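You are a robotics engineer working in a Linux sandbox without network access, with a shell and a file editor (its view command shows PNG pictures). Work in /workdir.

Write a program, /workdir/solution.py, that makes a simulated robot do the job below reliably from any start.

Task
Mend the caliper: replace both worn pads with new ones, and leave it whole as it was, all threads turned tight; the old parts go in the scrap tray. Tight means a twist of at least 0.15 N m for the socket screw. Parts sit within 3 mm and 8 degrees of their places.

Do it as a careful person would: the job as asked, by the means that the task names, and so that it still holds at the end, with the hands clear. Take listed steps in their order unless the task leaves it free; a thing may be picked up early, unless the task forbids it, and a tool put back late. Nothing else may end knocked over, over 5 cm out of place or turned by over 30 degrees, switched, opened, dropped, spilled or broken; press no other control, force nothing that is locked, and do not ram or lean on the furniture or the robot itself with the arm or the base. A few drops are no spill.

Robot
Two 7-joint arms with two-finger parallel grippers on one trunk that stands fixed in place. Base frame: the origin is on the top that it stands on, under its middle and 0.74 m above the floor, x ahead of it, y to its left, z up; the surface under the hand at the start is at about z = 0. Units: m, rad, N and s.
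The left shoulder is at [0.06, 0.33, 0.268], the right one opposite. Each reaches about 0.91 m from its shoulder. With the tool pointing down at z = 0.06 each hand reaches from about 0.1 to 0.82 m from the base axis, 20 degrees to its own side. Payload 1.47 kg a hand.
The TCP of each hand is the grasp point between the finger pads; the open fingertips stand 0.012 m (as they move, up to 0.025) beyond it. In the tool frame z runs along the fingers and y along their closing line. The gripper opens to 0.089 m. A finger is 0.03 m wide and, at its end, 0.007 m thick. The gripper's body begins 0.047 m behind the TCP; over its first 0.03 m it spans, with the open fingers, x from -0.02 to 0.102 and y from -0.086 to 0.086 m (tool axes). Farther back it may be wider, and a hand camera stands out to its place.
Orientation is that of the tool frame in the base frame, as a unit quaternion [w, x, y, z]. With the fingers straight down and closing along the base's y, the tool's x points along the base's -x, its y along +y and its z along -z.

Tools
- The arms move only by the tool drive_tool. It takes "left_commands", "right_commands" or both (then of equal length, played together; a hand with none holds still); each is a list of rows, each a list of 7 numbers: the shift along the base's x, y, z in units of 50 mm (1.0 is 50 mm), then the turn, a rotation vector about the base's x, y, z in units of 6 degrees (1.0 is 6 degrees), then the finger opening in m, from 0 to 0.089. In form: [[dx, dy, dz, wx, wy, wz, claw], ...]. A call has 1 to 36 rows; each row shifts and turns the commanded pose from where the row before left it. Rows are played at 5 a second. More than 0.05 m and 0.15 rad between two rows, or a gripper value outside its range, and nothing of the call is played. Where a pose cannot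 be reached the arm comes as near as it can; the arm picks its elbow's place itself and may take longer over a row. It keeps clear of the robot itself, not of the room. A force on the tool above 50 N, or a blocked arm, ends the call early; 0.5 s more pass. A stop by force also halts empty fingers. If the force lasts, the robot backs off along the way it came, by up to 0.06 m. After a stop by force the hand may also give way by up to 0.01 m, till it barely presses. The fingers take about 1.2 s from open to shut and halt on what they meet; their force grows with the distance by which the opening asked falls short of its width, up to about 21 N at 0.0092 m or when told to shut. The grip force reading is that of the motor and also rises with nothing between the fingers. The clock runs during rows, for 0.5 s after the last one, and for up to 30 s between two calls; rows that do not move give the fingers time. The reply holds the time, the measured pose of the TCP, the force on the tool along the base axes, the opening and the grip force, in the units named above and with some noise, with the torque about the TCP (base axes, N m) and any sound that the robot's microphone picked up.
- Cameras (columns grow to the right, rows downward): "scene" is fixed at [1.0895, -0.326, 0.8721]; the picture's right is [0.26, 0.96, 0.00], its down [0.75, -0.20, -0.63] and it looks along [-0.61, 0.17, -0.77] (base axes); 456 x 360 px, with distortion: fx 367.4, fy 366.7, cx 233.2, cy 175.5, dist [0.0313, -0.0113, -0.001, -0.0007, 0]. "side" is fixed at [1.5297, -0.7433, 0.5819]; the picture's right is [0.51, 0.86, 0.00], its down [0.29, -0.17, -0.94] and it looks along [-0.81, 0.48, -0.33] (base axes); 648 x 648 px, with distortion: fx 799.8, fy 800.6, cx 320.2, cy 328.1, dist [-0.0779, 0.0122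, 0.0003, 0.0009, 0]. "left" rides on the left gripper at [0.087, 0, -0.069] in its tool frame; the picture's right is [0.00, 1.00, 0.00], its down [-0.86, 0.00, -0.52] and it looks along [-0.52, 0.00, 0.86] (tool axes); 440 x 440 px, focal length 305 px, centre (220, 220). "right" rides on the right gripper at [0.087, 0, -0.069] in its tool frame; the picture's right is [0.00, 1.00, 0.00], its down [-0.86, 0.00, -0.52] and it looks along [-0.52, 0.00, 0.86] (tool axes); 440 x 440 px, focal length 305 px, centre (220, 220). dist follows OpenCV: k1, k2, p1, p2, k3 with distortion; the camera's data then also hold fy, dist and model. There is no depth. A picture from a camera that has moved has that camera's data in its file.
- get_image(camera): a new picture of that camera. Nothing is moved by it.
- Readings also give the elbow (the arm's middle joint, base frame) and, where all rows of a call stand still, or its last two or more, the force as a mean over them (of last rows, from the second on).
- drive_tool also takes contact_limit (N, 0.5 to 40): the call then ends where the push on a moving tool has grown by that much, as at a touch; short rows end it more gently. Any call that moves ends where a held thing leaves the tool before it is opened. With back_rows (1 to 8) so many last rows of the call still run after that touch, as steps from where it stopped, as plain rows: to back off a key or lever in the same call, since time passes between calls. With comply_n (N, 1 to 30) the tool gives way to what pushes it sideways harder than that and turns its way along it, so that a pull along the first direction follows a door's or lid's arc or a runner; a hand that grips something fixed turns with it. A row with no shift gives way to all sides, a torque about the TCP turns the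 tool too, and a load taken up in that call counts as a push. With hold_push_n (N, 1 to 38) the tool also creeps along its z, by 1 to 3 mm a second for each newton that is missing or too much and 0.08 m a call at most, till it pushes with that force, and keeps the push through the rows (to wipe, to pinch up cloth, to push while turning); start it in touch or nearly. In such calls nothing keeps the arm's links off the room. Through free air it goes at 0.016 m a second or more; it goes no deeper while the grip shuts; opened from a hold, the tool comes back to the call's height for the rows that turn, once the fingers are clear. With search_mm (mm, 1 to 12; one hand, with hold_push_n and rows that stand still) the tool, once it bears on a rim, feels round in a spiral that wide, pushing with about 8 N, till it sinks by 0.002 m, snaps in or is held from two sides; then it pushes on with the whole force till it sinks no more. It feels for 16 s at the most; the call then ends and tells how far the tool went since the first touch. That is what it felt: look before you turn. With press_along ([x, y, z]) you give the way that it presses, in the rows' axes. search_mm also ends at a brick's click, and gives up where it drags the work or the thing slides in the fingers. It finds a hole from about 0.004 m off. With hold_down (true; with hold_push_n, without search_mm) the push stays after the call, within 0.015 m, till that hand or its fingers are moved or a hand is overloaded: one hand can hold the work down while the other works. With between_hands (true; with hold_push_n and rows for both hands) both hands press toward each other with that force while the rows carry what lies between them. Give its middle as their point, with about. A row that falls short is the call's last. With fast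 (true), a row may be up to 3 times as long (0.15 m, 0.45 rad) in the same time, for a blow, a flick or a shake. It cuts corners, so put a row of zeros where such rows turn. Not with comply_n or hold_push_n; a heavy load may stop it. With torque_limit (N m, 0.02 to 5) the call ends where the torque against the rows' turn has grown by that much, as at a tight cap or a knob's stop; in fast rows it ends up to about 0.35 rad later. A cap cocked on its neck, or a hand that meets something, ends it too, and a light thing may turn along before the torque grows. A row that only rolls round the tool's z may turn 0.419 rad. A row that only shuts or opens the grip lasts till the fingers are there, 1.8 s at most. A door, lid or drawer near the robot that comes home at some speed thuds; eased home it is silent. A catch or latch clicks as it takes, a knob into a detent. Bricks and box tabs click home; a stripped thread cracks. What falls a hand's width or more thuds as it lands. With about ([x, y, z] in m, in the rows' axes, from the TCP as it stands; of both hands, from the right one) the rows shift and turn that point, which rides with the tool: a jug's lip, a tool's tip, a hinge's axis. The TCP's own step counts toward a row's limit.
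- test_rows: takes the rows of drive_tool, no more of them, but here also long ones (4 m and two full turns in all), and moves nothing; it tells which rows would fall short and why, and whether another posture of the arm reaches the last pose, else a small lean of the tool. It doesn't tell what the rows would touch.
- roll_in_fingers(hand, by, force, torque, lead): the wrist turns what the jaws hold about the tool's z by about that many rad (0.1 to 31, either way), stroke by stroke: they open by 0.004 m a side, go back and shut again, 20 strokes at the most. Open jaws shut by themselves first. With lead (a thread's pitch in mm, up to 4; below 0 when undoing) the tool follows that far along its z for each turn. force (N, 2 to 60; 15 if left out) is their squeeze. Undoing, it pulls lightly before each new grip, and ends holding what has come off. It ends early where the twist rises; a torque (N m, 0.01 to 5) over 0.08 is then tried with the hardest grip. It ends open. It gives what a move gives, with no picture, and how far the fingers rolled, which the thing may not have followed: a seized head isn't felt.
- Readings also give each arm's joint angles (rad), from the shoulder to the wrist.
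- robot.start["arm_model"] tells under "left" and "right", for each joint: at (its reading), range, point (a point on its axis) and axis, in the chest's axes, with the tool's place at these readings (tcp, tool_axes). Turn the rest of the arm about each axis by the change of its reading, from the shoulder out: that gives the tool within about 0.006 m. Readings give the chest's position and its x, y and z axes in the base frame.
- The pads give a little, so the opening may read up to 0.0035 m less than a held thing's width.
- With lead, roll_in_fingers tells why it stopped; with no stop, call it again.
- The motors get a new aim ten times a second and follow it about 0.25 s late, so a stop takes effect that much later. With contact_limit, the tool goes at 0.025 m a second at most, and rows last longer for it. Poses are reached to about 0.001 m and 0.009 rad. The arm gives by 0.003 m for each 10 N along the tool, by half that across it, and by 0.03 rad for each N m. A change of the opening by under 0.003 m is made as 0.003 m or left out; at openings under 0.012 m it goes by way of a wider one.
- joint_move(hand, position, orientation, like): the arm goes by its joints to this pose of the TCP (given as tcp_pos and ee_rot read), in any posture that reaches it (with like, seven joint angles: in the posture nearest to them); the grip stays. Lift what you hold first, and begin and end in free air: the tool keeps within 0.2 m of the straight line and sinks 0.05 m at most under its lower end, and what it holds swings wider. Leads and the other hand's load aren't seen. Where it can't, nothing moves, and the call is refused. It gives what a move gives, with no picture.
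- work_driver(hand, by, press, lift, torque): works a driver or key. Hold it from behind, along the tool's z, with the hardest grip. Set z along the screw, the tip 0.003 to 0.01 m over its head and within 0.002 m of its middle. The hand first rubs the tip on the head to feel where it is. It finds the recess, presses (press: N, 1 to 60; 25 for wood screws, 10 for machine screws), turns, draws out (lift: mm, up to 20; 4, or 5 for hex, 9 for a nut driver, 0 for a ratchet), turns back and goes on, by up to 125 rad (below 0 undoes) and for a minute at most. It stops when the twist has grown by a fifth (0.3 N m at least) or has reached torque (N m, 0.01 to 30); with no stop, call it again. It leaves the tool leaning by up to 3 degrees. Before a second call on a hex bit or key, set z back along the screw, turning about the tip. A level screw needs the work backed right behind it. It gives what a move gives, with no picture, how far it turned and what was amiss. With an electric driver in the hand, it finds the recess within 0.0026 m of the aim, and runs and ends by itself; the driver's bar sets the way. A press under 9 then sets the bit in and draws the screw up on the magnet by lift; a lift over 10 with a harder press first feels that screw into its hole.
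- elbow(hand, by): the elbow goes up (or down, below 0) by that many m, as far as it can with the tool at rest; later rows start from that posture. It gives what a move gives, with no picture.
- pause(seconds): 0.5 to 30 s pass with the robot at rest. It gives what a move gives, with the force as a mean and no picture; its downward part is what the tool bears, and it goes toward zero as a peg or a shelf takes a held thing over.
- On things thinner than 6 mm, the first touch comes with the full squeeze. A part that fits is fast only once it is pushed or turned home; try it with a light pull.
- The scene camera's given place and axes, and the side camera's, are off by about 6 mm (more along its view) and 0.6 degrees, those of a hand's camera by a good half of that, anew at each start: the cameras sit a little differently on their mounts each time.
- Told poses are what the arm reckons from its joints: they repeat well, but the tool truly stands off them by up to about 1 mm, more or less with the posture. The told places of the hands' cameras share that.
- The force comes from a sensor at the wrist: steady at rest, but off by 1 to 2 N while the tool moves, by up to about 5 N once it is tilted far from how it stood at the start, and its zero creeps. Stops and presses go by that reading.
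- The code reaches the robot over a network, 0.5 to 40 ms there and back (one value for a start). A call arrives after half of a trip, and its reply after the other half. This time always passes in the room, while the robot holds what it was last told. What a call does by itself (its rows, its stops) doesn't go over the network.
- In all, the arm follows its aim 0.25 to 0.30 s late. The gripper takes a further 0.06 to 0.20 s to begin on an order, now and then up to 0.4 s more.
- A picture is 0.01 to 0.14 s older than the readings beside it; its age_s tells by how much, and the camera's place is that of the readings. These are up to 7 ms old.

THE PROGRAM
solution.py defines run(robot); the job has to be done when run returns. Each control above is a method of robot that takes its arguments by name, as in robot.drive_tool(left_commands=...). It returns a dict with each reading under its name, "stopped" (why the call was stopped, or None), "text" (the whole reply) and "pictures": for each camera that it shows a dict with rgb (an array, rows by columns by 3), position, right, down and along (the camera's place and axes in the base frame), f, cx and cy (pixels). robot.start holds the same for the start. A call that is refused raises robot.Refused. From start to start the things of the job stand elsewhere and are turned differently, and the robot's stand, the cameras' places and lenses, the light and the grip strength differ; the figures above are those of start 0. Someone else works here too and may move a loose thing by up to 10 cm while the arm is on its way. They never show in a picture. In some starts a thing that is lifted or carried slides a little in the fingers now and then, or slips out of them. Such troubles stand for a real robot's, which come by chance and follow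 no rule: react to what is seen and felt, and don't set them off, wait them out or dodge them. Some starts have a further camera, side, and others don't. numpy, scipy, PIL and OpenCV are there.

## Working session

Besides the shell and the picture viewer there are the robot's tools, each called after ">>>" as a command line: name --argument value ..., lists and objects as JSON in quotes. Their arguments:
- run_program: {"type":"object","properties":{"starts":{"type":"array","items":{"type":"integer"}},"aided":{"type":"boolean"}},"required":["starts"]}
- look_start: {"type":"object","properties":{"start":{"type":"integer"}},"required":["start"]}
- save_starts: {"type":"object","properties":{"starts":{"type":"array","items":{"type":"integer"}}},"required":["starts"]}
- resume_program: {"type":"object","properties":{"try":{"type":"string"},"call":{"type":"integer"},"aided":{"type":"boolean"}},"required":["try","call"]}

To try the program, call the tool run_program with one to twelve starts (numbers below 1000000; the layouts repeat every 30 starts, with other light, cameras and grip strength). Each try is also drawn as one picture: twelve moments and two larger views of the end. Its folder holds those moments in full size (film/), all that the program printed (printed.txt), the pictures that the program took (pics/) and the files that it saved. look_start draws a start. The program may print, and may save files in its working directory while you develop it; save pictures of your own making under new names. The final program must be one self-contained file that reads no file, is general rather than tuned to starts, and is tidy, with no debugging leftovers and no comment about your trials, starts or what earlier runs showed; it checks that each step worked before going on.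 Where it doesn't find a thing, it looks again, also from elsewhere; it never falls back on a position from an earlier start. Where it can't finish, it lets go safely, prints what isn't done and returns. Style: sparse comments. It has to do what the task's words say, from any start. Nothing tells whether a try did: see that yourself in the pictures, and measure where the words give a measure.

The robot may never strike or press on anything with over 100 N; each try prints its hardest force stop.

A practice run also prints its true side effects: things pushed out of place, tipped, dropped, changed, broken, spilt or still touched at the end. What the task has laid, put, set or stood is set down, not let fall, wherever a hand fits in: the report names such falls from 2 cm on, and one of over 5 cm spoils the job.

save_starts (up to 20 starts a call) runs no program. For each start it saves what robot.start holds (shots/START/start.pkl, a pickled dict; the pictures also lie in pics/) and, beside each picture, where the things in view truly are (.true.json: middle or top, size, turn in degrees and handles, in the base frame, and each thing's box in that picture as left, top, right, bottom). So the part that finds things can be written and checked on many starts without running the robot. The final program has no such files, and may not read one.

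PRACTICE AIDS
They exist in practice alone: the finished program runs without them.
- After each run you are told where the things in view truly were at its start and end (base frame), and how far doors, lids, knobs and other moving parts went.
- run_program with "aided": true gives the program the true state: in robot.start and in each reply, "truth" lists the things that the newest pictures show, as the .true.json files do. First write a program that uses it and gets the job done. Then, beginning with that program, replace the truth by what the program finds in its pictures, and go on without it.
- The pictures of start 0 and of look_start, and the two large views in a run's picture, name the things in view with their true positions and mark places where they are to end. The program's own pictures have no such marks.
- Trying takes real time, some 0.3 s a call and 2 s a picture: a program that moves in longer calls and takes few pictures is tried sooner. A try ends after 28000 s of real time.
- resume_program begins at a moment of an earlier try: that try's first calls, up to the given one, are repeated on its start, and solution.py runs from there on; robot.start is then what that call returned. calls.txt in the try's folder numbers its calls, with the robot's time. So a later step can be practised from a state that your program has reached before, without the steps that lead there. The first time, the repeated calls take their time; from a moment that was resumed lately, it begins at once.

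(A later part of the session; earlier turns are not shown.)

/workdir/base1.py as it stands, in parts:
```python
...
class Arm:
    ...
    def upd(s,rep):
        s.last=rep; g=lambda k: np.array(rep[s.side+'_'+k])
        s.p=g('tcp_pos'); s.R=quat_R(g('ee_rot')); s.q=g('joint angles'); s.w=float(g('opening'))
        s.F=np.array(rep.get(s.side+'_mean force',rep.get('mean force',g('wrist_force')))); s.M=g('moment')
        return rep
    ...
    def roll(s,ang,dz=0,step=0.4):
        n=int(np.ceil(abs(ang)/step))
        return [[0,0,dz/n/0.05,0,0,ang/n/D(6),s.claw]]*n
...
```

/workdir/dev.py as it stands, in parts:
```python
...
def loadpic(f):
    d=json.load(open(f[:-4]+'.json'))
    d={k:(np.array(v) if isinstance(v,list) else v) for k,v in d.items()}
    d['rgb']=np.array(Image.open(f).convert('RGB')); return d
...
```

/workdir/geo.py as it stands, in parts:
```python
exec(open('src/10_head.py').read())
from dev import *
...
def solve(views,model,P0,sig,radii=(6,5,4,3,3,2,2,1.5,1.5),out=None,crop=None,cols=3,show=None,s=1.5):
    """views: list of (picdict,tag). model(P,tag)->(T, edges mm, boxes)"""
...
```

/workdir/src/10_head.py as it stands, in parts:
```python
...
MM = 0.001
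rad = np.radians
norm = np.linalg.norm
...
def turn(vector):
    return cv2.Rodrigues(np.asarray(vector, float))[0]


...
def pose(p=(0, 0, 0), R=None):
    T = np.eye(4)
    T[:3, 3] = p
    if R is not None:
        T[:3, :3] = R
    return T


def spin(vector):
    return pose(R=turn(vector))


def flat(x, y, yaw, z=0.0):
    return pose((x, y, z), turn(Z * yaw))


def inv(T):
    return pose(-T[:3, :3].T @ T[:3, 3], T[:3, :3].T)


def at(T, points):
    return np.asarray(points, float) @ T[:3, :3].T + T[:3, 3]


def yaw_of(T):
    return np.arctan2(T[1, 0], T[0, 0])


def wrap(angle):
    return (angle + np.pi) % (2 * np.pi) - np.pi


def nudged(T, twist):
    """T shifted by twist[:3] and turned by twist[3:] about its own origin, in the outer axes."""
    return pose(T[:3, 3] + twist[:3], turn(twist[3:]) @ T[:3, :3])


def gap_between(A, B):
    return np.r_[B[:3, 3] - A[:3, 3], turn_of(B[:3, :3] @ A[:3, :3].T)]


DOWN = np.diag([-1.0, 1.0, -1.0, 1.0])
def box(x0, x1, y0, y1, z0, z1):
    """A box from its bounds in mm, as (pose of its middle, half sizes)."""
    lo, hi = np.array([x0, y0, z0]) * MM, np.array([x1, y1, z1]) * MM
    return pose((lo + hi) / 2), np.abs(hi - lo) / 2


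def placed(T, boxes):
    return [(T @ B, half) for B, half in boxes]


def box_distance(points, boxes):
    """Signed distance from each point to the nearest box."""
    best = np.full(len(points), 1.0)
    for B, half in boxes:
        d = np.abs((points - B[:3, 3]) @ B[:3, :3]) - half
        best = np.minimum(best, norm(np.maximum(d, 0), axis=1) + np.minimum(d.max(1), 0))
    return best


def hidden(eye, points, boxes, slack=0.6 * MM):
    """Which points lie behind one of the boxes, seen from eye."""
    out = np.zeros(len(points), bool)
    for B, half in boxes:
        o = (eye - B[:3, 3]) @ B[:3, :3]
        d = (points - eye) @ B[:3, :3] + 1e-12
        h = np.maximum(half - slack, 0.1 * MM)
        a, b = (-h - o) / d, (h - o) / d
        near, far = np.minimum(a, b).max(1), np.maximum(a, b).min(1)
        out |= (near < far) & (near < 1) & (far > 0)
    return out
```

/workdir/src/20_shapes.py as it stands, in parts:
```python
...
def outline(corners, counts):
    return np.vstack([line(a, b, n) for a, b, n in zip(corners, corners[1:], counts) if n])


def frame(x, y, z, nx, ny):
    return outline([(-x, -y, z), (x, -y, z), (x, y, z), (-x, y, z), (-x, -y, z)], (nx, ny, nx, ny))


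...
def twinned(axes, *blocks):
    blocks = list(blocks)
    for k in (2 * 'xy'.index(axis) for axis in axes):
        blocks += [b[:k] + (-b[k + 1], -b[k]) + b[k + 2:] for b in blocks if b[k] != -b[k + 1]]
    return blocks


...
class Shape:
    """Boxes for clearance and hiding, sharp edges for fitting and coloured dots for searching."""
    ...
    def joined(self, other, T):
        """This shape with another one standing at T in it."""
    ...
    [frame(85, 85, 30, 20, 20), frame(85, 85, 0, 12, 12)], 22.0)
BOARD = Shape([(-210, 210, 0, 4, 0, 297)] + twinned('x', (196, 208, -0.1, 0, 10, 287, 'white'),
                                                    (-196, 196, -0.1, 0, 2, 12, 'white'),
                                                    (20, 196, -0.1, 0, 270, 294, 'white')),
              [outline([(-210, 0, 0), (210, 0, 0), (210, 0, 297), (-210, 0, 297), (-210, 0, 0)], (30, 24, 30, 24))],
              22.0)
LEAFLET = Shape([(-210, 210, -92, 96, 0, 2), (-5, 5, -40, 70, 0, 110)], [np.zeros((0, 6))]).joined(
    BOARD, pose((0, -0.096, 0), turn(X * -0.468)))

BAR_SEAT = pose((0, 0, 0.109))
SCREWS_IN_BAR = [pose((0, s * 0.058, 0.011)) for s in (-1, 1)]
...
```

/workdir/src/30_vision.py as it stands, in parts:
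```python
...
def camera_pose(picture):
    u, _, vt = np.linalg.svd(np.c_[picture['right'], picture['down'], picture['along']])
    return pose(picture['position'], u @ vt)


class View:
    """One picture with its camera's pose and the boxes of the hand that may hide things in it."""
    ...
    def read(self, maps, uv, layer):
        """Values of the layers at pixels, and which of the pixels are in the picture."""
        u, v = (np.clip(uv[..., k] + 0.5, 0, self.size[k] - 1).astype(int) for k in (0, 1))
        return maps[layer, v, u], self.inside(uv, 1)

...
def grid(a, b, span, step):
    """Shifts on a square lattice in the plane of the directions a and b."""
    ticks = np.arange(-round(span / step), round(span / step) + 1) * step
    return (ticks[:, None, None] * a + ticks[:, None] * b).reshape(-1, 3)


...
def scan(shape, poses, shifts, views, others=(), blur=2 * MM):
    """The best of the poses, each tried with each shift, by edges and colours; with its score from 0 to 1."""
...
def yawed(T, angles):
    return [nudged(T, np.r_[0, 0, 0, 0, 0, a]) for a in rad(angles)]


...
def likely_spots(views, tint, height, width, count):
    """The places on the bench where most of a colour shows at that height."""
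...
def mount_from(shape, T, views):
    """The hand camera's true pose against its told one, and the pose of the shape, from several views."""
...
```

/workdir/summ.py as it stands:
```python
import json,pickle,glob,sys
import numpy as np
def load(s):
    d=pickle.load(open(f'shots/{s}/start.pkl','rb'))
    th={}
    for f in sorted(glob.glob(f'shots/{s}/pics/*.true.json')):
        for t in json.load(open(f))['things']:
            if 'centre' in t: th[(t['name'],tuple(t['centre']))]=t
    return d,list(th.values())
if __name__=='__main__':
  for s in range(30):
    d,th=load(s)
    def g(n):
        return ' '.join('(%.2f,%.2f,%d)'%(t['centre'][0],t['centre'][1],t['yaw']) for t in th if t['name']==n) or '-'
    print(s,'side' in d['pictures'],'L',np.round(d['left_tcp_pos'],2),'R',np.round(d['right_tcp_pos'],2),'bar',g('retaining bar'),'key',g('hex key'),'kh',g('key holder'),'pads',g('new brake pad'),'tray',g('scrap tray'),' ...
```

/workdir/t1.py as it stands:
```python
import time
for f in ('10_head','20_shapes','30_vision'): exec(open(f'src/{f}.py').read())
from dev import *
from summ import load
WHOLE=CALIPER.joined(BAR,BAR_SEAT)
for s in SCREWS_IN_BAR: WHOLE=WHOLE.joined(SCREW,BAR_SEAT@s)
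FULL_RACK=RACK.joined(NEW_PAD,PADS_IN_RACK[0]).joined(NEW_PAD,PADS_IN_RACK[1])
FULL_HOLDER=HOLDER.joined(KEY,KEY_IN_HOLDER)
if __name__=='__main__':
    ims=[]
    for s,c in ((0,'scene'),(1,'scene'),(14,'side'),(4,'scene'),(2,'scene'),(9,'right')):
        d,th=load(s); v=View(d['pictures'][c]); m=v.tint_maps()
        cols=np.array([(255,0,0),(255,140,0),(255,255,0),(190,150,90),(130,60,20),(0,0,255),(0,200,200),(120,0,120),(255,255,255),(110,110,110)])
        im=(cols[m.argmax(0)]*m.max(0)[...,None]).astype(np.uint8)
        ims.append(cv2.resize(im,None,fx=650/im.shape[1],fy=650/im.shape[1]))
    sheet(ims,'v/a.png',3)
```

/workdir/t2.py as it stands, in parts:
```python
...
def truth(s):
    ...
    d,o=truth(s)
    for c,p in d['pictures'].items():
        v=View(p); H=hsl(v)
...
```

View /workdir/v/a.png

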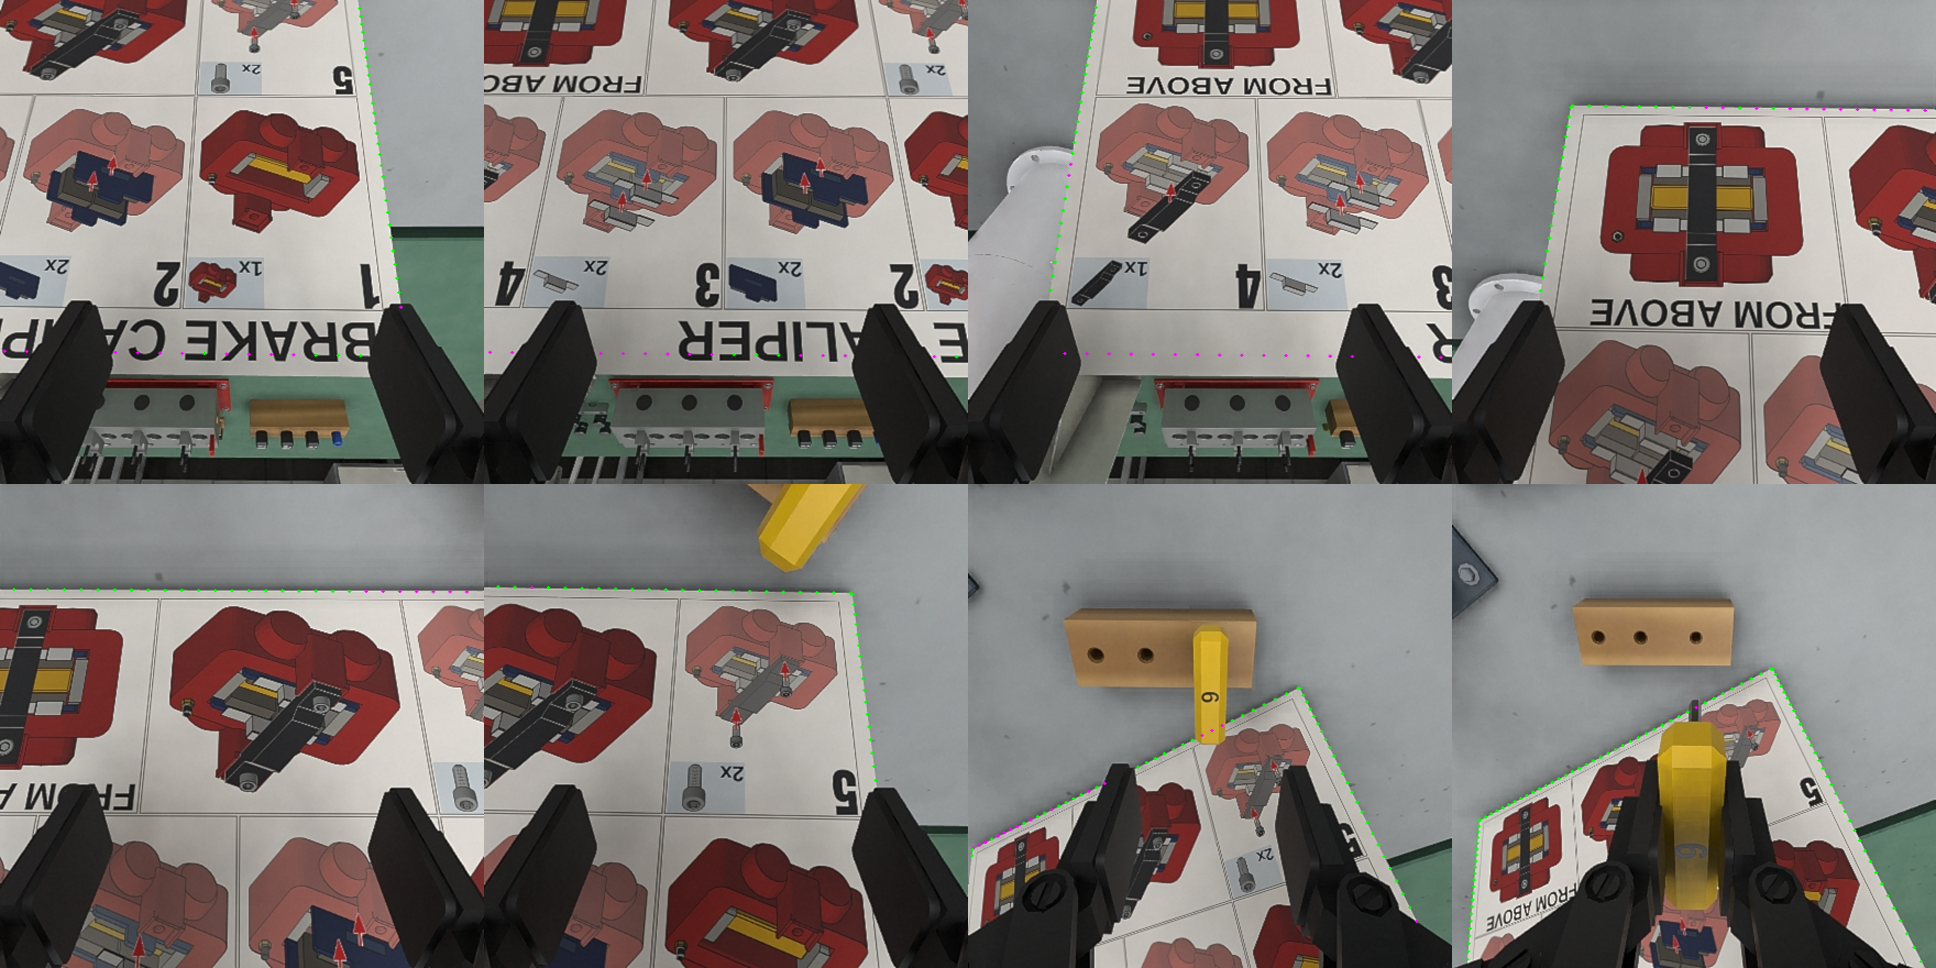

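```bash
cd /workdir; python3 - <<'E'
s=open('src/20_shapes.py').read()
a=s.index("BOARD = Shape"); b=s.index("BAR_SEAT =")
s=s[:a]+'''BOARD = Shape(
    [(-210, 210, 0, 4, 0, 302), (-190, -115, 0, 0, 158, 178, 'red'), (-75, 25, 0, 0, 25, 52, 'red'),
     (72, 88, 0, 0, 25, 95, 'red'), (165, 180, 0, 0, 25, 95, 'red'), (30, 200, 0, 0, 275, 295, 'white'),
     (-200, 200, 0, 0, 132, 148, 'white'), (42, 66, 0, 0, 10, 120, 'white'), (186, 206, 0, 0, 10, 120, 'white')],
    [outline([(-210, 0, 0), (210, 0, 0), (210, 0, 302), (-210, 0, 302), (-210, 0, 0)], (30, 24, 30, 24))], 14.0)
LEAFLET = Shape([(-210, 210, -92, 96, 0, 2), (-3, 3, -20, 80, 0, 120)], [np.zeros((0, 6))]).joined(
    BOARD, pose((0, -0.096, 0.003), turn(X * -0.524)))

'''+s[b:]
open('src/20_shapes.py','w').write(s)
s=open('src/10_head.py').read()
a=s.index("def box_distance"); b=s.index("def hidden")
s=s[:a]+'''def grown(boxes, margin):
    return [(B, half + margin) for B, half in boxes]


def clearance(balls, boxes):
    """The least gap between any of the balls (x, y, z, radius) and any of the boxes."""
    least = 1.0
    for B, half in boxes:
        d = np.abs((balls[:, :3] - B[:3, 3]) @ B[:3, :3]) - half
        least = min(least, (norm(np.maximum(d, 0), axis=1) + np.minimum(d.max(1), 0) - balls[:, 3]).min())
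    return least


'''+s[b:]
open('src/10_head.py','w').write(s)
E
cat > src/40_arm.py <<'E'

# ---------------------------------------------------------------- the arm

class Trouble(Exception):
    """A step did not work."""


OPEN = 0.089
ROBOT = [box(-55, 55, -55, 55, 0, 150), box(-70, 25, -25, 25, 150, 500), box(-140, 0, -25, 25, 500, 1000),
         box(-10, 130, 260, 400, 0, 330), box(-10, 130, -400, -260, 0, 330)]


def tip_at(opening):
    """How far the fingertips stand beyond the TCP."""
    return np.interp(opening, (0.025, 0.04, 0.06, 0.075, 0.089), (0.0253, 0.0243, 0.0214, 0.0177, 0.0125))


def hand_balls(opening):
    """Balls that fill the fingers, the gripper's body and the camera, in the tool frame."""
    side, tip = opening / 2 / MM, tip_at(opening) / MM
    finger = [(x, side + 3.3, tip - up, 3.2) for x in (-11.7, -6, 0, 6, 11.7) for up in (3.2, 8, 13)]
    finger += [(x, side + 6, tip - up, 6) for x in (-9, 0, 9) for up in (21, 29, 37)]
    finger += [(x, side + y, tip - up, r) for x in (-6, 6) for y, up, r in ((10, 46, 10), (17, 54, 10), (24, 62, 11))]
    finger += [(0, side / 2 + 32, -60, 20), (0, 25, -85, 32)]
    body = [(0, 0, -125, 52), (0, 0, -175, 47), (83, 0, -82, 30), (60, 0, -110, 28)]
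    return np.array(finger + [(x, -y, z, r) for x, y, z, r in finger] + body) * MM


def finger_boxes(opening):
    side, tip = opening / 2 / MM, tip_at(opening) / MM
    blocks = twinned('y', (-17, 17, side - 1.5, side + 9, tip - 45, tip + 1.5),
                     (-17, 17, side, side + 14, tip - 45, tip - 13), (-18, 18, side - 6, side + 40, -80, tip - 37))
    return [box(*b) for b in blocks]


def balls_at(T, balls):
    return np.c_[at(T, balls[:, :3]), balls[:, 3]]


class Arm:
    """One arm: its readings, its kinematics and its moves."""

    def __init__(self, robot, side):
        self.robot, self.side = robot, side
        model = robot.start['arm_model'][side]
        chest = pose(robot.start['chest position'], np.transpose(robot.start['chest axes']))
        self.zero, self.limits = np.array(model['at']), np.array(model['range'])
        self.points, self.axes = at(chest, model['point']), np.array(model['axis']) @ chest[:3, :3].T
        self.axes /= norm(self.axes, axis=1, keepdims=True)
        self.shoulder = self.points[1]
        self.mount = np.eye(4)
        self.note(robot.start)
        self.home, self.aim, self.claw = self.pose, self.pose, OPEN

    def note(self, reply):
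        def reading(name):
            return np.array(reply[f'{self.side}_{name}'], float)

        self.pose = pose(reading('tcp_pos'), Rotation.from_quat(np.roll(reading('ee_rot'), -1)).as_matrix())
        self.joints, self.opening = reading('joint angles'), float(reading('opening'))
        self.force = reading('mean force' if f'{self.side}_mean force' in reply else 'wrist_force')
        self.moment = reading('moment')
        self.stopped = reply['stopped']
        return reply

    def chain(self, joints):
        """The tool's pose and each joint's point and axis at these angles."""
        T, points, axes = np.eye(4), [], []
        for point, axis, angle in zip(self.points, self.axes, joints - self.zero):
            points.append(T[:3, :3] @ point + T[:3, 3])
            axes.append(T[:3, :3] @ axis)
            R = turn(axis * angle)
            T = T @ pose(point - R @ point, R)
        return T @ self.home, np.array(points), np.array(axes)

    def posture(self, T, seed=None, roll=2.7):
        """Joint angles for the pose T with the elbow up and room to every limit, or None."""
        wrist = at(T, -0.247 * Z) - self.shoulder
        if norm(wrist) > 0.72:
            return None
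        if seed is None:
            heading = np.arctan2(wrist[1], wrist[0]) * self.axes[0, 2]
            seed = np.array([heading, 2 * norm(wrist) - 1.0, 0, 3.6 * norm(wrist) - 0.2, 0, 1.0, 0])
            own, _, axes = self.chain(seed)
            seed[6] = yaw_of(inv(own) @ T) * (axes[6] @ own[:3, 2])
        joints = np.array(seed, float)
        for _ in range(30):
            own, points, axes = self.chain(joints)
            miss = gap_between(own, T) * [1, 1, 1, 0.3, 0.3, 0.3]
            J = np.vstack([np.cross(axes, own[:3, 3] - points).T, 0.3 * axes.T, 0.01 * np.eye(7)[2]])
            step = np.linalg.solve(J.T @ J + 1e-5 * np.eye(7), J.T @ np.r_[miss, -0.01 * joints[2]])
            joints += step / max(1, norm(step) / 0.5)
            if norm(step) < 0.005:
                break
        joints[6] = wrap(joints[6])
        lo, hi = self.limits.T + [[0.06], [-0.06]]
        good = norm(miss) < 0.002 and (joints > lo).all() and (joints < hi).all()
        return joints if good and abs(joints[6]) < roll and joints[3] < 2.62 else None

    def link_balls(self, joints):
        tool, points, axes = self.chain(joints)
        wrist, flange = points[4], at(tool, -0.247 * Z)
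        root = wrist - axes[4] * (axes[4] @ (wrist - points[3]))
        chain = [(self.shoulder, points[2], 0.068), (points[2], points[3], 0.078), (points[3], root, 0.07),
                 (root, wrist, 0.058), (wrist, flange, 0.066)]
        return tool, np.array([np.r_[a + (b - a) * k, r] for a, b, r in chain for k in (0.2, 0.4, 0.6, 0.8, 1)])

    def jump(self, T, joints):
        """Goes by the joints to the pose T in the given posture."""
        quaternion = np.roll(Rotation.from_matrix(T[:3, :3]).as_quat(), 1)
        self.note(self.robot.joint_move(hand=self.side, position=T[:3, 3].tolist(),
                                        orientation=quaternion.tolist(), like=list(map(float, joints))))
        self.aim = self.pose if self.stopped else T

    def play(self, steps, **options):
        """Plays steps, each a pose and an opening. True if nothing stopped them."""
        for first in range(0, len(steps), 36):
            rows = []
            for T, claw in steps[first:first + 36]:
                rows.append((gap_between(self.aim, T) / np.repeat([0.05, rad(6)], 3)).tolist() + [float(claw)])
                self.aim, self.claw = T, claw
            self.note(self.robot.drive_tool(**{f'{self.side}_commands': rows}, **options))
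            if self.stopped:
                self.aim = self.pose
                return False
        return True

    def leg(self, A, B, step=0.035, claw=None):
        """Steps on the straight way from A to B."""
        gap = gap_between(A, B)
        count = int(np.ceil(max(norm(gap[:3]) / step, norm(gap[3:]) / 0.14, 1e-6) - 1e-9))
        return [(nudged(A, gap * k / count), self.claw if claw is None else claw) for k in range(1, count + 1)]

    def move(self, T, step=0.035, claw=None, **options):
        return self.play(self.leg(self.aim, T, step, claw), **options)

    def grip(self, claw):
        return self.play([(self.aim, claw)] * 2)

    def rest(self):
        return self.play([(self.aim, self.claw)] * 3)

    def settle(self, T, point, within=0.35 * MM):
        """Trims the aim until a point that rides with the tool is where T puts it. Gives the trim."""
        for _ in range(4):
            miss = at(T, point) - at(self.pose, point)
            if norm(miss[:2]) < within or norm(miss) > 0.006:
                break
            self.play([(nudged(self.aim, np.r_[miss, 0, 0, 0]), self.claw)] * 2)
        return self.aim[:3, 3] - T[:3, 3]

    def view(self):
        picture = self.robot.get_image(camera=self.side)['pictures'][self.side]
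        return View(picture, self.mount, placed(self.pose, finger_boxes(self.opening)))
E
cat > t5.py <<'E'
from t2 import *
exec(open('src/40_arm.py').read())
class Fake:
    def __init__(s,st): s.start=st
if __name__=='__main__':
  d,o=truth(0)
  for side,sg in (('right',-1),('left',1)):
    a=Arm(Fake(d),side)
    for s in (1,2,5,9,13,26):
        d2,_=load(s); b=Arm(Fake(d2),side)
        print(side,np.round(gap_between(a.chain(b.joints)[0],b.pose)*1000,1))
    for r in (.13,.17,.21,.25,.35,.5,.65,.70,.72,.75):
        for lean in (0,-20,12):
            T=flat(.06+r*np.cos(.5),sg*(.33-r*np.sin(.5)),np.pi-sg*.5,.09)@DOWN@spin(Y*rad(lean))
            t=time.time(); q=a.posture(T)
            print(r,lean,None if q is None else np.round(q,2),'%.0fms'%((time.time()-t)*1000),end=' | ')
        print()
E
python3 t5.py
```

```text
right [-0.5 -0.5  1.  -2.4 -0.9 -0.5]
right [-0.3  0.5  0.2  1.5  0.2  0.1]
right [-0.1  0.3 -0.1  1.1  0.  -1.5]
right [-0.4 -0.3  0.  -1.8 -0.4 -2.5]
right [ 0.7 -0.5  0.9  1.7 -1.9 -2.4]
right [ 0.8 -0.3  0.3  0.9 -1.2 -2.3]
0.13 0 None 4ms | 0.13 -20 None 3ms | 0.13 12 None 5ms | 
0.17 0 None 3ms | 0.17 -20 None 4ms | 0.17 12 None 4ms | 
0.21 0 None 3ms | 0.21 -20 None 5ms | 0.21 12 None 4ms | 
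0.25 0 None 3ms | 0.25 -20 None 2ms | 0.25 12 None 4ms | 
0.35 0 None 1ms | 0.35 -20 [ 0.5   0.09  0.    2.33 -0.    1.07  0.  ] 1ms | 0.35 12 None 2ms | 
0.5 0 [ 0.5   0.29 -0.    2.1  -0.    0.75  0.  ] 1ms | 0.5 -20 [ 0.5   0.53 -0.    1.69 -0.    1.27  0.  ] 1ms | 0.5 12 [ 0.5   0.2   0.    2.31 -0.    0.43  0.  ] 1ms | 
0.65 0 [ 0.5   0.76 -0.    1.34 -0.    1.04  0.  ] 1ms | 0.65 -20 None 0ms | 0.65 12 [ 0.5   0.62 -0.    1.65 -0.    0.66  0.  ] 1ms | 
0.7 0 [ 0.5   1.01 -0.    0.91 -0.    1.23  0.  ] 1ms | 0.7 -20 None 0ms | 0.7 12 [ 0.5   0.79 -0.    1.36 -0.    0.79  0.  ] 1ms | 
0.72 0 None 0ms | 0.72 -20 None 0ms | 0.72 12 [ 0.5   0.87 -0.    1.21 -0.    0.85  0.  ] 1ms | 
0.75 0 None 0ms | 0.75 -20 None 0ms | 0.75 12 [ 0.5   1.03 -0.    0.93 -0.    0.97  0.  ] 1ms | 
left [-0.3  0.1 -0.5  0.5 -0.4  0.3]
left [ 0.1 -0.2 -0.2 -0.1 -0.1 -1.4]
left [ 0.1  0.1  0.8 -0.2 -2.4 -0.4]
left [-0.7 -0.2 -1.1  1.2  1.6 -1.2]
left [ 0.3 -0.6 -0.2 -1.7 -0.1 -1.5]
left [ 0.2 -0.7  0.1 -0.4  0.8 -1.1]
0.13 0 None 4ms | 0.13 -20 None 3ms | 0.13 12 None 5ms | 
0.17 0 None 3ms | 0.17 -20 None 4ms | 0.17 12 None 4ms | 
0.21 0 None 3ms | 0.21 -20 None 5ms | 0.21 12 None 4ms | 
0.25 0 None 4ms | 0.25 -20 None 2ms | 0.25 12 None 4ms | 
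0.35 0 None 1ms | 0.35 -20 [ 0.5   0.09 -0.    2.33 -0.    1.07 -0.  ] 1ms | 0.35 12 None 2ms | 
0.5 0 [ 0.5   0.29  0.    2.1   0.    0.75 -0.  ] 1ms | 0.5 -20 [ 0.5   0.53  0.    1.69 -0.    1.27 -0.  ] 1ms | 0.5 12 [ 0.5   0.2  -0.    2.31  0.    0.43 -0.  ] 1ms | 
0.65 0 [ 0.5   0.76  0.    1.34 -0.    1.04 -0.  ] 1ms | 0.65 -20 None 0ms | 0.65 12 [ 0.5   0.62  0.    1.65  0.    0.66 -0.  ] 1ms | 
0.7 0 [ 0.5   1.01  0.    0.91 -0.    1.23 -0.  ] 1ms | 0.7 -20 None 0ms | 0.7 12 [ 0.5   0.79  0.    1.35  0.    0.79 -0.  ] 1ms | 
0.72 0 None 0ms | 0.72 -20 None 0ms | 0.72 12 [ 0.5   0.87  0.    1.21  0.    0.85 -0.  ] 1ms | 
0.75 0 None 0ms | 0.75 -20 None 0ms | 0.75 12 [ 0.5   1.03  0.    0.93  0.    0.97 -0.  ] 1ms | 
```

```bash
cd /workdir; python3 - <<'E'
s=open('src/40_arm.py').read()
s=s.replace("norm(wrist) > 0.72:","norm(wrist) > 0.73:")
s=s.replace("seed = np.array([heading, 2 * norm(wrist) - 1.0, 0, 3.6 * norm(wrist) - 0.2, 0, 1.0, 0])","seed = np.array([heading, 2 * norm(wrist) - 0.8, 0, 3.4 - 2.8 * norm(wrist), 0, 0.8, 0])")
s=s.replace("joints[3] < 2.62","joints[3] > 0.7")
open('src/40_arm.py','w').write(s)
E
sed -i "s/(('right',-1),('left',1))/(('right',-1),)/; s/for s in (1,2,5,9,13,26)/for s in ()/; s/for lean in (0,-20,12)/for lean in (0,-20,-30,12)/" t5.py; python3 t5.py; python3 - <<'E'
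from summ import load
for s in (1,2,13,14,22): 
    d,_=load(s); print(s,d['left_joint angles'],d['left_tcp_pos'],d['right_joint angles'],d['right_tcp_pos'])
E
```

```text
0.13 0 None 1ms | 0.13 -20 [ 0.5  -0.77  0.    3.06  0.    1.2   0.  ] 1ms | 0.13 -30 [ 0.5  -0.5   0.    2.93  0.    1.24  0.  ] 1ms | 0.13 12 None 6ms | 
0.17 0 None 1ms | 0.17 -20 [ 0.5  -0.54  0.    2.94  0.    1.1   0.  ] 1ms | 0.17 -30 [ 0.5  -0.33  0.    2.8   0.    1.19  0.  ] 1ms | 0.17 12 None 1ms | 
0.21 0 None 1ms | 0.21 -20 [ 0.5  -0.37  0.    2.81  0.    1.05  0.  ] 1ms | 0.21 -30 [ 0.5  -0.19  0.    2.67  0.    1.18  0.  ] 1ms | 0.21 12 None 1ms | 
0.25 0 [ 0.5  -0.55  0.    2.98 -0.    0.71  0.  ] 1ms | 0.25 -20 [ 0.5  -0.22  0.    2.68  0.    1.03  0.  ] 1ms | 0.25 -30 [ 0.5  -0.06  0.    2.53  0.    1.19  0.  ] 1ms | 0.25 12 None 1ms | 
0.35 0 [ 0.5  -0.15  0.    2.65 -0.    0.64  0.  ] 1ms | 0.35 -20 [ 0.5   0.09  0.    2.33 -0.    1.07  0.  ] 1ms | 0.35 -30 [ 0.5   0.23 -0.    2.16  0.    1.27  0.  ] 1ms | 0.35 12 [ 0.5  -0.26  0.    2.84 -0.    0.35  0.  ] 1ms | 
0.5 0 [ 0.5   0.29 -0.    2.1  -0.    0.75  0.  ] 1ms | 0.5 -20 [ 0.5   0.53 -0.    1.69 -0.    1.27  0.  ] 1ms | 0.5 -30 [ 0.5   0.69 -0.    1.45 -0.    1.53  0.  ] 1ms | 0.5 12 [ 0.5   0.2  -0.    2.31 -0.    0.43  0.  ] 1ms | 
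0.65 0 [ 0.5   0.76 -0.    1.34 -0.    1.04  0.  ] 1ms | 0.65 -20 None 0ms | 0.65 -30 None 0ms | 0.65 12 [ 0.5   0.62 -0.    1.65 -0.    0.66  0.  ] 1ms | 
0.7 0 [ 0.5   1.01 -0.    0.91 -0.    1.23  0.  ] 1ms | 0.7 -20 None 0ms | 0.7 -30 None 0ms | 0.7 12 [ 0.5   0.79 -0.    1.36 -0.    0.79  0.  ] 1ms | 
0.72 0 None 1ms | 0.72 -20 None 0ms | 0.72 -30 None 0ms | 0.72 12 [ 0.5   0.87 -0.    1.21 -0.    0.85  0.  ] 1ms | 
0.75 0 None 0ms | 0.75 -20 None 0ms | 0.75 -30 None 0ms | 0.75 12 [ 0.5   1.03 -0.    0.93 -0.    0.97  0.  ] 1ms | 
1 [0.707, 0.096, 0.171, 1.656, -0.016, 1.391, -2.262] [0.3874, -0.0565, 0.3225] [-1.511, -0.26, -0.033, 1.957, -0.007, 1.449, 1.6] [0.0686, -0.7302, 0.352]
2 [-1.487, -0.248, -0.056, 1.862, -0.012, 1.527, 1.604] [0.0675, 0.7305, 0.3805] [0.876, -0.084, 0.073, 1.667, 0.005, 1.559, -2.192] [0.3186, 0.0351, 0.3907]
13 [-1.454, -0.267, -0.084, 2.061, -0.023, 1.347, 1.613] [0.0684, 0.7302, 0.317] [0.81, 0.117, 0.079, 1.639, -0.009, 1.388, -2.253] [0.3859, 0.0659, 0.3198]
14 [0.489, 0.161, 0.22, 1.447, -0.035, 1.536, -2.435] [0.4627, 0.0024, 0.3683] [1.22, -0.887, -0.609, 2.094, -0.475, 1.806, -2.457] [0.3464, -0.307, 0.3871]
22 [0.916, -0.099, 0.031, 1.709, 0.005, 1.531, -2.194] [0.3186, -0.0323, 0.382] [-1.499, -0.25, -0.042, 1.868, -0.007, 1.524, 1.599] [0.0693, -0.7304, 0.3794]
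```

```bash
cd /workdir; cat > src/50_bench.py <<'E'

# ---------------------------------------------------------------- finding things and getting about

class Thing:
    def __init__(self, name, shape, T, base=None):
        self.name, self.shape, self.pose, self.base = name, shape, T, base


def filled(shape, part, seats):
    for T in seats:
        shape = shape.joined(part, T)
    return shape


# how each thing looks at the start: shape, then the tint, height and width of its boldest patch, and its symmetry
FIRST_LOOKS = {
    'caliper': (CALIPER.joined(filled(BAR, SCREW, SCREWS_IN_BAR), BAR_SEAT), 'red', 0.08, 0.16, 180),
    'leaflet': (LEAFLET, 'red', 0.1, 0.3, 360),
    'tray': (TRAY, 'orange', 0.01, 0.17, 90),
    'holder': (HOLDER.joined(KEY, KEY_IN_HOLDER), 'yellow', 0.092, 0.05, 360),
    'rack': (filled(RACK, NEW_PAD, PADS_IN_RACK), 'blue', 0.05, 0.09, 360),
}
CAMERA_IN_TOOL = pose((0.087, 0, -0.069), turn(Y * -0.545) @ turn(Z * np.pi / 2))


def raised(T, height):
    return pose(Z * height) @ T


class Bench:
    """What is known of the things on the bench, and the ways to look at them and to move among them."""

    def __init__(self, robot):
        self.robot = robot
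        self.arms = [Arm(robot, side) for side in ('left', 'right')]
        self.arm = self.arms[0]
        self.things = {}
        self.held, self.hold = None, None

    def add(self, name, shape, T, base=None):
        self.things[name] = Thing(name, shape, base.pose @ T if base else T, base)
        return self.things[name]

    def shift(self, thing, T):
        """Gives a thing a new pose; what sits in it goes along."""
        for other in self.things.values():
            if other.base is thing:
                self.shift(other, T @ inv(thing.pose) @ other.pose)
        thing.pose = T

    def boxes(self, *skip):
        """The boxes of all things but those to skip, the held one where the hand has it."""
        if self.held:
            self.held.pose = self.arm.pose @ self.hold
        return [b for t in self.things.values() if t not in skip for b in placed(t.pose, t.shape.boxes)]

    def obstacles(self):
        leaflet = self.things.get('leaflet')
        wide = placed(leaflet.pose, leaflet.shape.boxes) if leaflet else [box(200, 1100, -900, 900, 0, 270)]
        return self.boxes(self.held, leaflet) + grown(wide, 0.008) + [box(-500, 1500, -1200, 1200, -100, 0)]

    def room(self, postures, opening, loaded=False):
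        """The least gap between the arm, in any of the postures, and what stands around it."""
        hand = hand_balls(opening)
        if loaded and self.held:
            load = at(self.hold, self.held.shape.edges[::3, :3])
            hand = np.vstack([hand, np.c_[load, np.full(len(load), 0.004)]])
        tools, links = zip(*map(self.arm.link_balls, postures))
        hands, links = np.vstack([balls_at(T, hand) for T in tools]), np.vstack(links)
        return min(clearance(np.vstack([hands, links]), self.obstacles() + ROBOT[:3]), clearance(hands, ROBOT[3:]))

    def stations(self, T, joints):
        """Poses over T, each with its posture, from which a swing may start or at which it may end."""
        found = [(0, T, joints)]
        inward = (self.arm.shoulder - T[:3, 3]) * [1, 1, 0]
        for rise in (0.04, 0.08, 0.13, 0.2):
            for pull in (0, 0.4, 0.8):
                A = pose(Z * rise + inward / norm(inward) * rise * pull) @ T
                posture = self.arm.posture(A, joints, 3.0)
                if posture is not None:
                    found.append((rise, A, posture))
                    break
        return found

    def travel(self, T, claw=None):
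        """Takes the hand to T through free air: straight if that is near, else up, across by the joints and down."""
        arm = self.arm
        goal = arm.posture(T, roll=2.9)
        if goal is None:
            raise Trouble('a place is out of reach')
        opening = max(arm.opening, claw or 0)
        if np.abs(goal - arm.joints).max() < 0.3 and self.room(np.linspace(arm.joints, goal, 4)[1:], opening, True) > 0:
            best = 1, arm.aim, None, None
        else:
            best = (-0.002,)
            ends = itertools.product(self.stations(arm.aim, arm.joints), self.stations(T, goal))
            for (_, A, first), (_, B, last) in sorted(ends, key=lambda pair: pair[0][0] + pair[1][0]):
                swing = np.linspace(first, last, 24)
                way = np.array([arm.chain(joints)[0][:3, 3] for joints in swing])
                if way[:, 2].min() < way[[0, -1], 2].min() - 0.04:
                    continue
                if norm(way - np.linspace(way[0], way[-1], 24), axis=1).max() > 0.19:
                    continue
                room = self.room(np.vstack([swing, (arm.joints + first) / 2, (last + goal) / 2]), opening, True)
                if room > best[0]:
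                    best = room, A, B, last
                if room > 0.012:
                    break
            if len(best) == 1:
                raise Trouble('there is no clear way for the arm')
        _, A, B, last = best
        if A is not arm.aim:
            arm.move(A)
            self.check_move()
        if B is not None:
            arm.jump(B, last)
            self.check_move()
        if B is not T or claw not in (None, arm.claw):
            arm.move(T, claw=claw)
            self.check_move()
        if norm(arm.pose[:3, 3] - T[:3, 3]) > 0.008:
            raise Trouble('the arm fell short of its place')

    def check_move(self):
        if self.arm.stopped:
            raise Trouble(f'the arm was stopped: {self.arm.stopped}')

    def look(self, target, distance, avoid=()):
        """A picture of a point from that distance, from a bearing unlike those of the views to avoid."""
        choices = []
        for yaw, tilt in itertools.product(rad(np.arange(0, 360, 30)), rad((0, 15, 30, -15))):
            T = flat(0, 0, yaw) @ DOWN @ spin(Y * tilt)
            camera = T @ CAMERA_IN_TOOL
            T = pose(target - at(camera, np.array([0, -0.12, 1]) * distance)) @ T
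            joints = self.arm.posture(T)
            if joints is not None:
                alike = sum(max(camera[:3, 0] @ view.camera[:3, 0], 0) for view in avoid)
                choices.append((0.3 * np.abs(joints - self.arm.joints).max() + abs(tilt - 0.3) + 2 * alike, T, joints))
        for _, T, joints in sorted(choices, key=lambda choice: choice[0]):
            if self.room([joints], self.arm.opening, True) > 0.015:
                self.travel(T)
                return self.arm.view()
        return None

    def fixed_views(self):
        names = [name for name in self.robot.start['pictures'] if name not in ('left', 'right')]
        return [View(self.robot.get_image(camera=name)['pictures'][name]) for name in names]

    def first_search(self, name, views):
        """The best score and pose of a thing anywhere on the bench."""
        shape, tint, height, width, period = FIRST_LOOKS[name]
        step = max(0.009, width / 18)
        found = [(0, None)]
        for x, y in likely_spots(views, tint, height, width, 5):
            if 'caliper' in self.things and norm(self.things['caliper'].pose[:2, 3] - (x, y)) > 0.7:
                continue
            _, T = scan(shape, yawed(flat(x, y, 0), np.arange(0, period, 12)),
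                        grid(X, Y, max(0.045, width * 0.45), step), views, blur=step)
            found.append(scan(shape, yawed(T, np.arange(-9, 10, 3)), grid(X, Y, 0.016, 0.004), views, blur=0.006))
        return max(found, key=lambda pair: pair[0])

    def survey(self):
        """Finds the caliper, picks the arm for it, parks the other one and finds the other things."""
        views = [View(picture) for picture in self.robot.start['pictures'].values()]
        for arm in self.arms:
            arm.move(raised(arm.aim, max(0.42 - arm.aim[2, 3], 0)))
        score, T = self.first_search('caliper', views)
        if score < 0.55:
            for self.arm in self.arms:
                views += filter(None, [self.look(np.array([0.45, self.arm.shoulder[1] * 0.8, 0]), 0.55)])
                self.park()
            views += self.fixed_views()
            score, T = self.first_search('caliper', views)
        if score < 0.4:
            raise Trouble('the caliper is not to be seen')
        caliper = self.add('caliper', CALIPER, T)
        self.arm, worker = sorted(self.arms, key=lambda arm: -norm(arm.shoulder - T[:3, 3]))
        self.park()
        self.arm = worker
        close = []
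        wanted = ['leaflet', 'tray', 'holder', 'rack']
        for x, y in ((0, 0), (0.27, 0), (-0.27, 0), (0, 0.27), (0, -0.27), (0.3, 0.25), (-0.3, -0.25)):
            close += filter(None, [self.look(at(caliper.pose, (x, y, 0)), 0.55, close)])
            if not (x or y):
                views += self.fixed_views()
            for name in list(wanted):
                score, T = max(self.first_search(name, views + close), self.first_search(name, close),
                               key=lambda pair: pair[0])
                if score > 0.58:
                    self.add(name, FIRST_LOOKS[name][0], T)
                    wanted.remove(name)
            if not wanted:
                return close
        raise Trouble(f'not to be seen: {", ".join(wanted)}')

    def park(self):
        side = np.sign(self.arm.shoulder[1])
        T = flat(0.2, side * 0.64, np.pi + side * 1.15, 0.45) @ DOWN
        if norm(self.arm.pose[:3, 3] - T[:3, 3]) > 0.2:
            self.arm.jump(T, self.arm.posture(T))
            self.check_move()

    def calibrate(self):
        """Finds how the hand camera sits on its mount, from views of the caliper all round."""
        caliper, arm = self.things['caliper'], self.arm
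        for height in (0.245, 0.225):
            heading = np.arctan2(*(caliper.pose[:3, 3] - arm.shoulder)[1::-1])
            way = 1 if arm.joints[6] * arm.axes[6, 2] > 0 else -1
            poses = [flat(*caliper.pose[:2, 3], heading + np.pi + way * a, height) @ DOWN for a in (2.1, 0.7, -0.7, -2.1)]
            self.travel(poses[0])
            views = [arm.view()]
            for T in poses[1:]:
                arm.play([(nudged(arm.aim, gap_between(arm.aim, T) * k / 4), arm.claw) for k in range(1, 5)])
                self.check_move()
                views.append(arm.view())
            result = mount_from(FIRST_LOOKS['caliper'][0], caliper.pose, views)
            if result:
                arm.mount, caliper.pose = result
                return views
        raise Trouble('the hand camera could not be gauged')
E
cat > t6.py <<'E'
from t5 import *
exec(open('src/50_bench.py').read())
p=loadpic('runs/003_start0/pics/002_right.png')
d,o=truth(0); a=Arm(Fake(d),'right'); print(np.round(inv(a.pose)@camera_pose(d['pictures']['right']),3)); print(np.round(CAMERA_IN_TOOL,3))
views=[]
for k in (2,4,7,9,14,16):
    p=loadpic('runs/003_start0/pics/%03d_right.png'%k); tool=camera_pose(p)@inv(CAMERA_IN_TOOL)
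    views.append(View(p,np.eye(4),placed(tool,finger_boxes(.089))))
t=time.time()
m,T=mount_from(FIRST_LOOKS['caliper'][0],pose((.01,-.012,0))@o['caliper']@spin(Z*.08),views)
print(np.round(gap_between(np.eye(4),m)*1000,2),np.round(gap_between(flat(.5657,-.1414,rad(135)),T)*1000,2),time.time()-t)
import sys
for s in (1,3,8,10,11,13,14,19,21,23,24,28):
    d,o=truth(s); b=Bench(Fake(d)); b.add('caliper',CALIPER,o['caliper'])
    sc,T=b.first_search('leaflet',[View(p) for c,p in d['pictures'].items() if c!='side']); print(s,round(sc,2),np.round(gap_between(o['leaflet'],T)*1000))
E
python3 t6.py
```

```text
[[-0.    -0.855 -0.519  0.088]
 [ 1.    -0.    -0.    -0.   ]
 [ 0.    -0.519  0.855 -0.069]
 [ 0.     0.     0.     1.   ]]
[[ 0.    -0.855 -0.518  0.087]
 [ 1.     0.     0.     0.   ]
 [ 0.    -0.518  0.855 -0.069]
 [ 0.     0.     0.     1.   ]]
[ 1.01  2.45  3.41 -2.95 -1.84 -8.59] [ 0.14  0.44 -0.    0.01 -0.06  0.23] 1.7914032936096191
1 0.62 [ 11. -18.   0.   0.   0. -17.]
3 0.69 [-18.  22.   0.   0.   0.  17.]
8 0.69 [ 4. -1.  0.  0.  0. -0.]
10 0.68 [-11.   8.   0.   0.   0. -52.]
11 0.57 [-0. -4.  0.  0.  0.  0.]
13 0.61 [11. -2.  0.  0.  0. 17.]
14 0.75 [-5. -2.  0.  0.  0.  0.]
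19 0.61 [-15.   1.   0.   0.   0.  17.]
21 0.62 [  7.  -1.   0.   0.   0. -17.]
23 0.76 [-2. -0.  0.  0.  0. 17.]
24 0.72 [-11.  -5.   0.   0.   0.  -0.]
28 0.71 [ -7.   2.   0.   0.   0. -17.]
```

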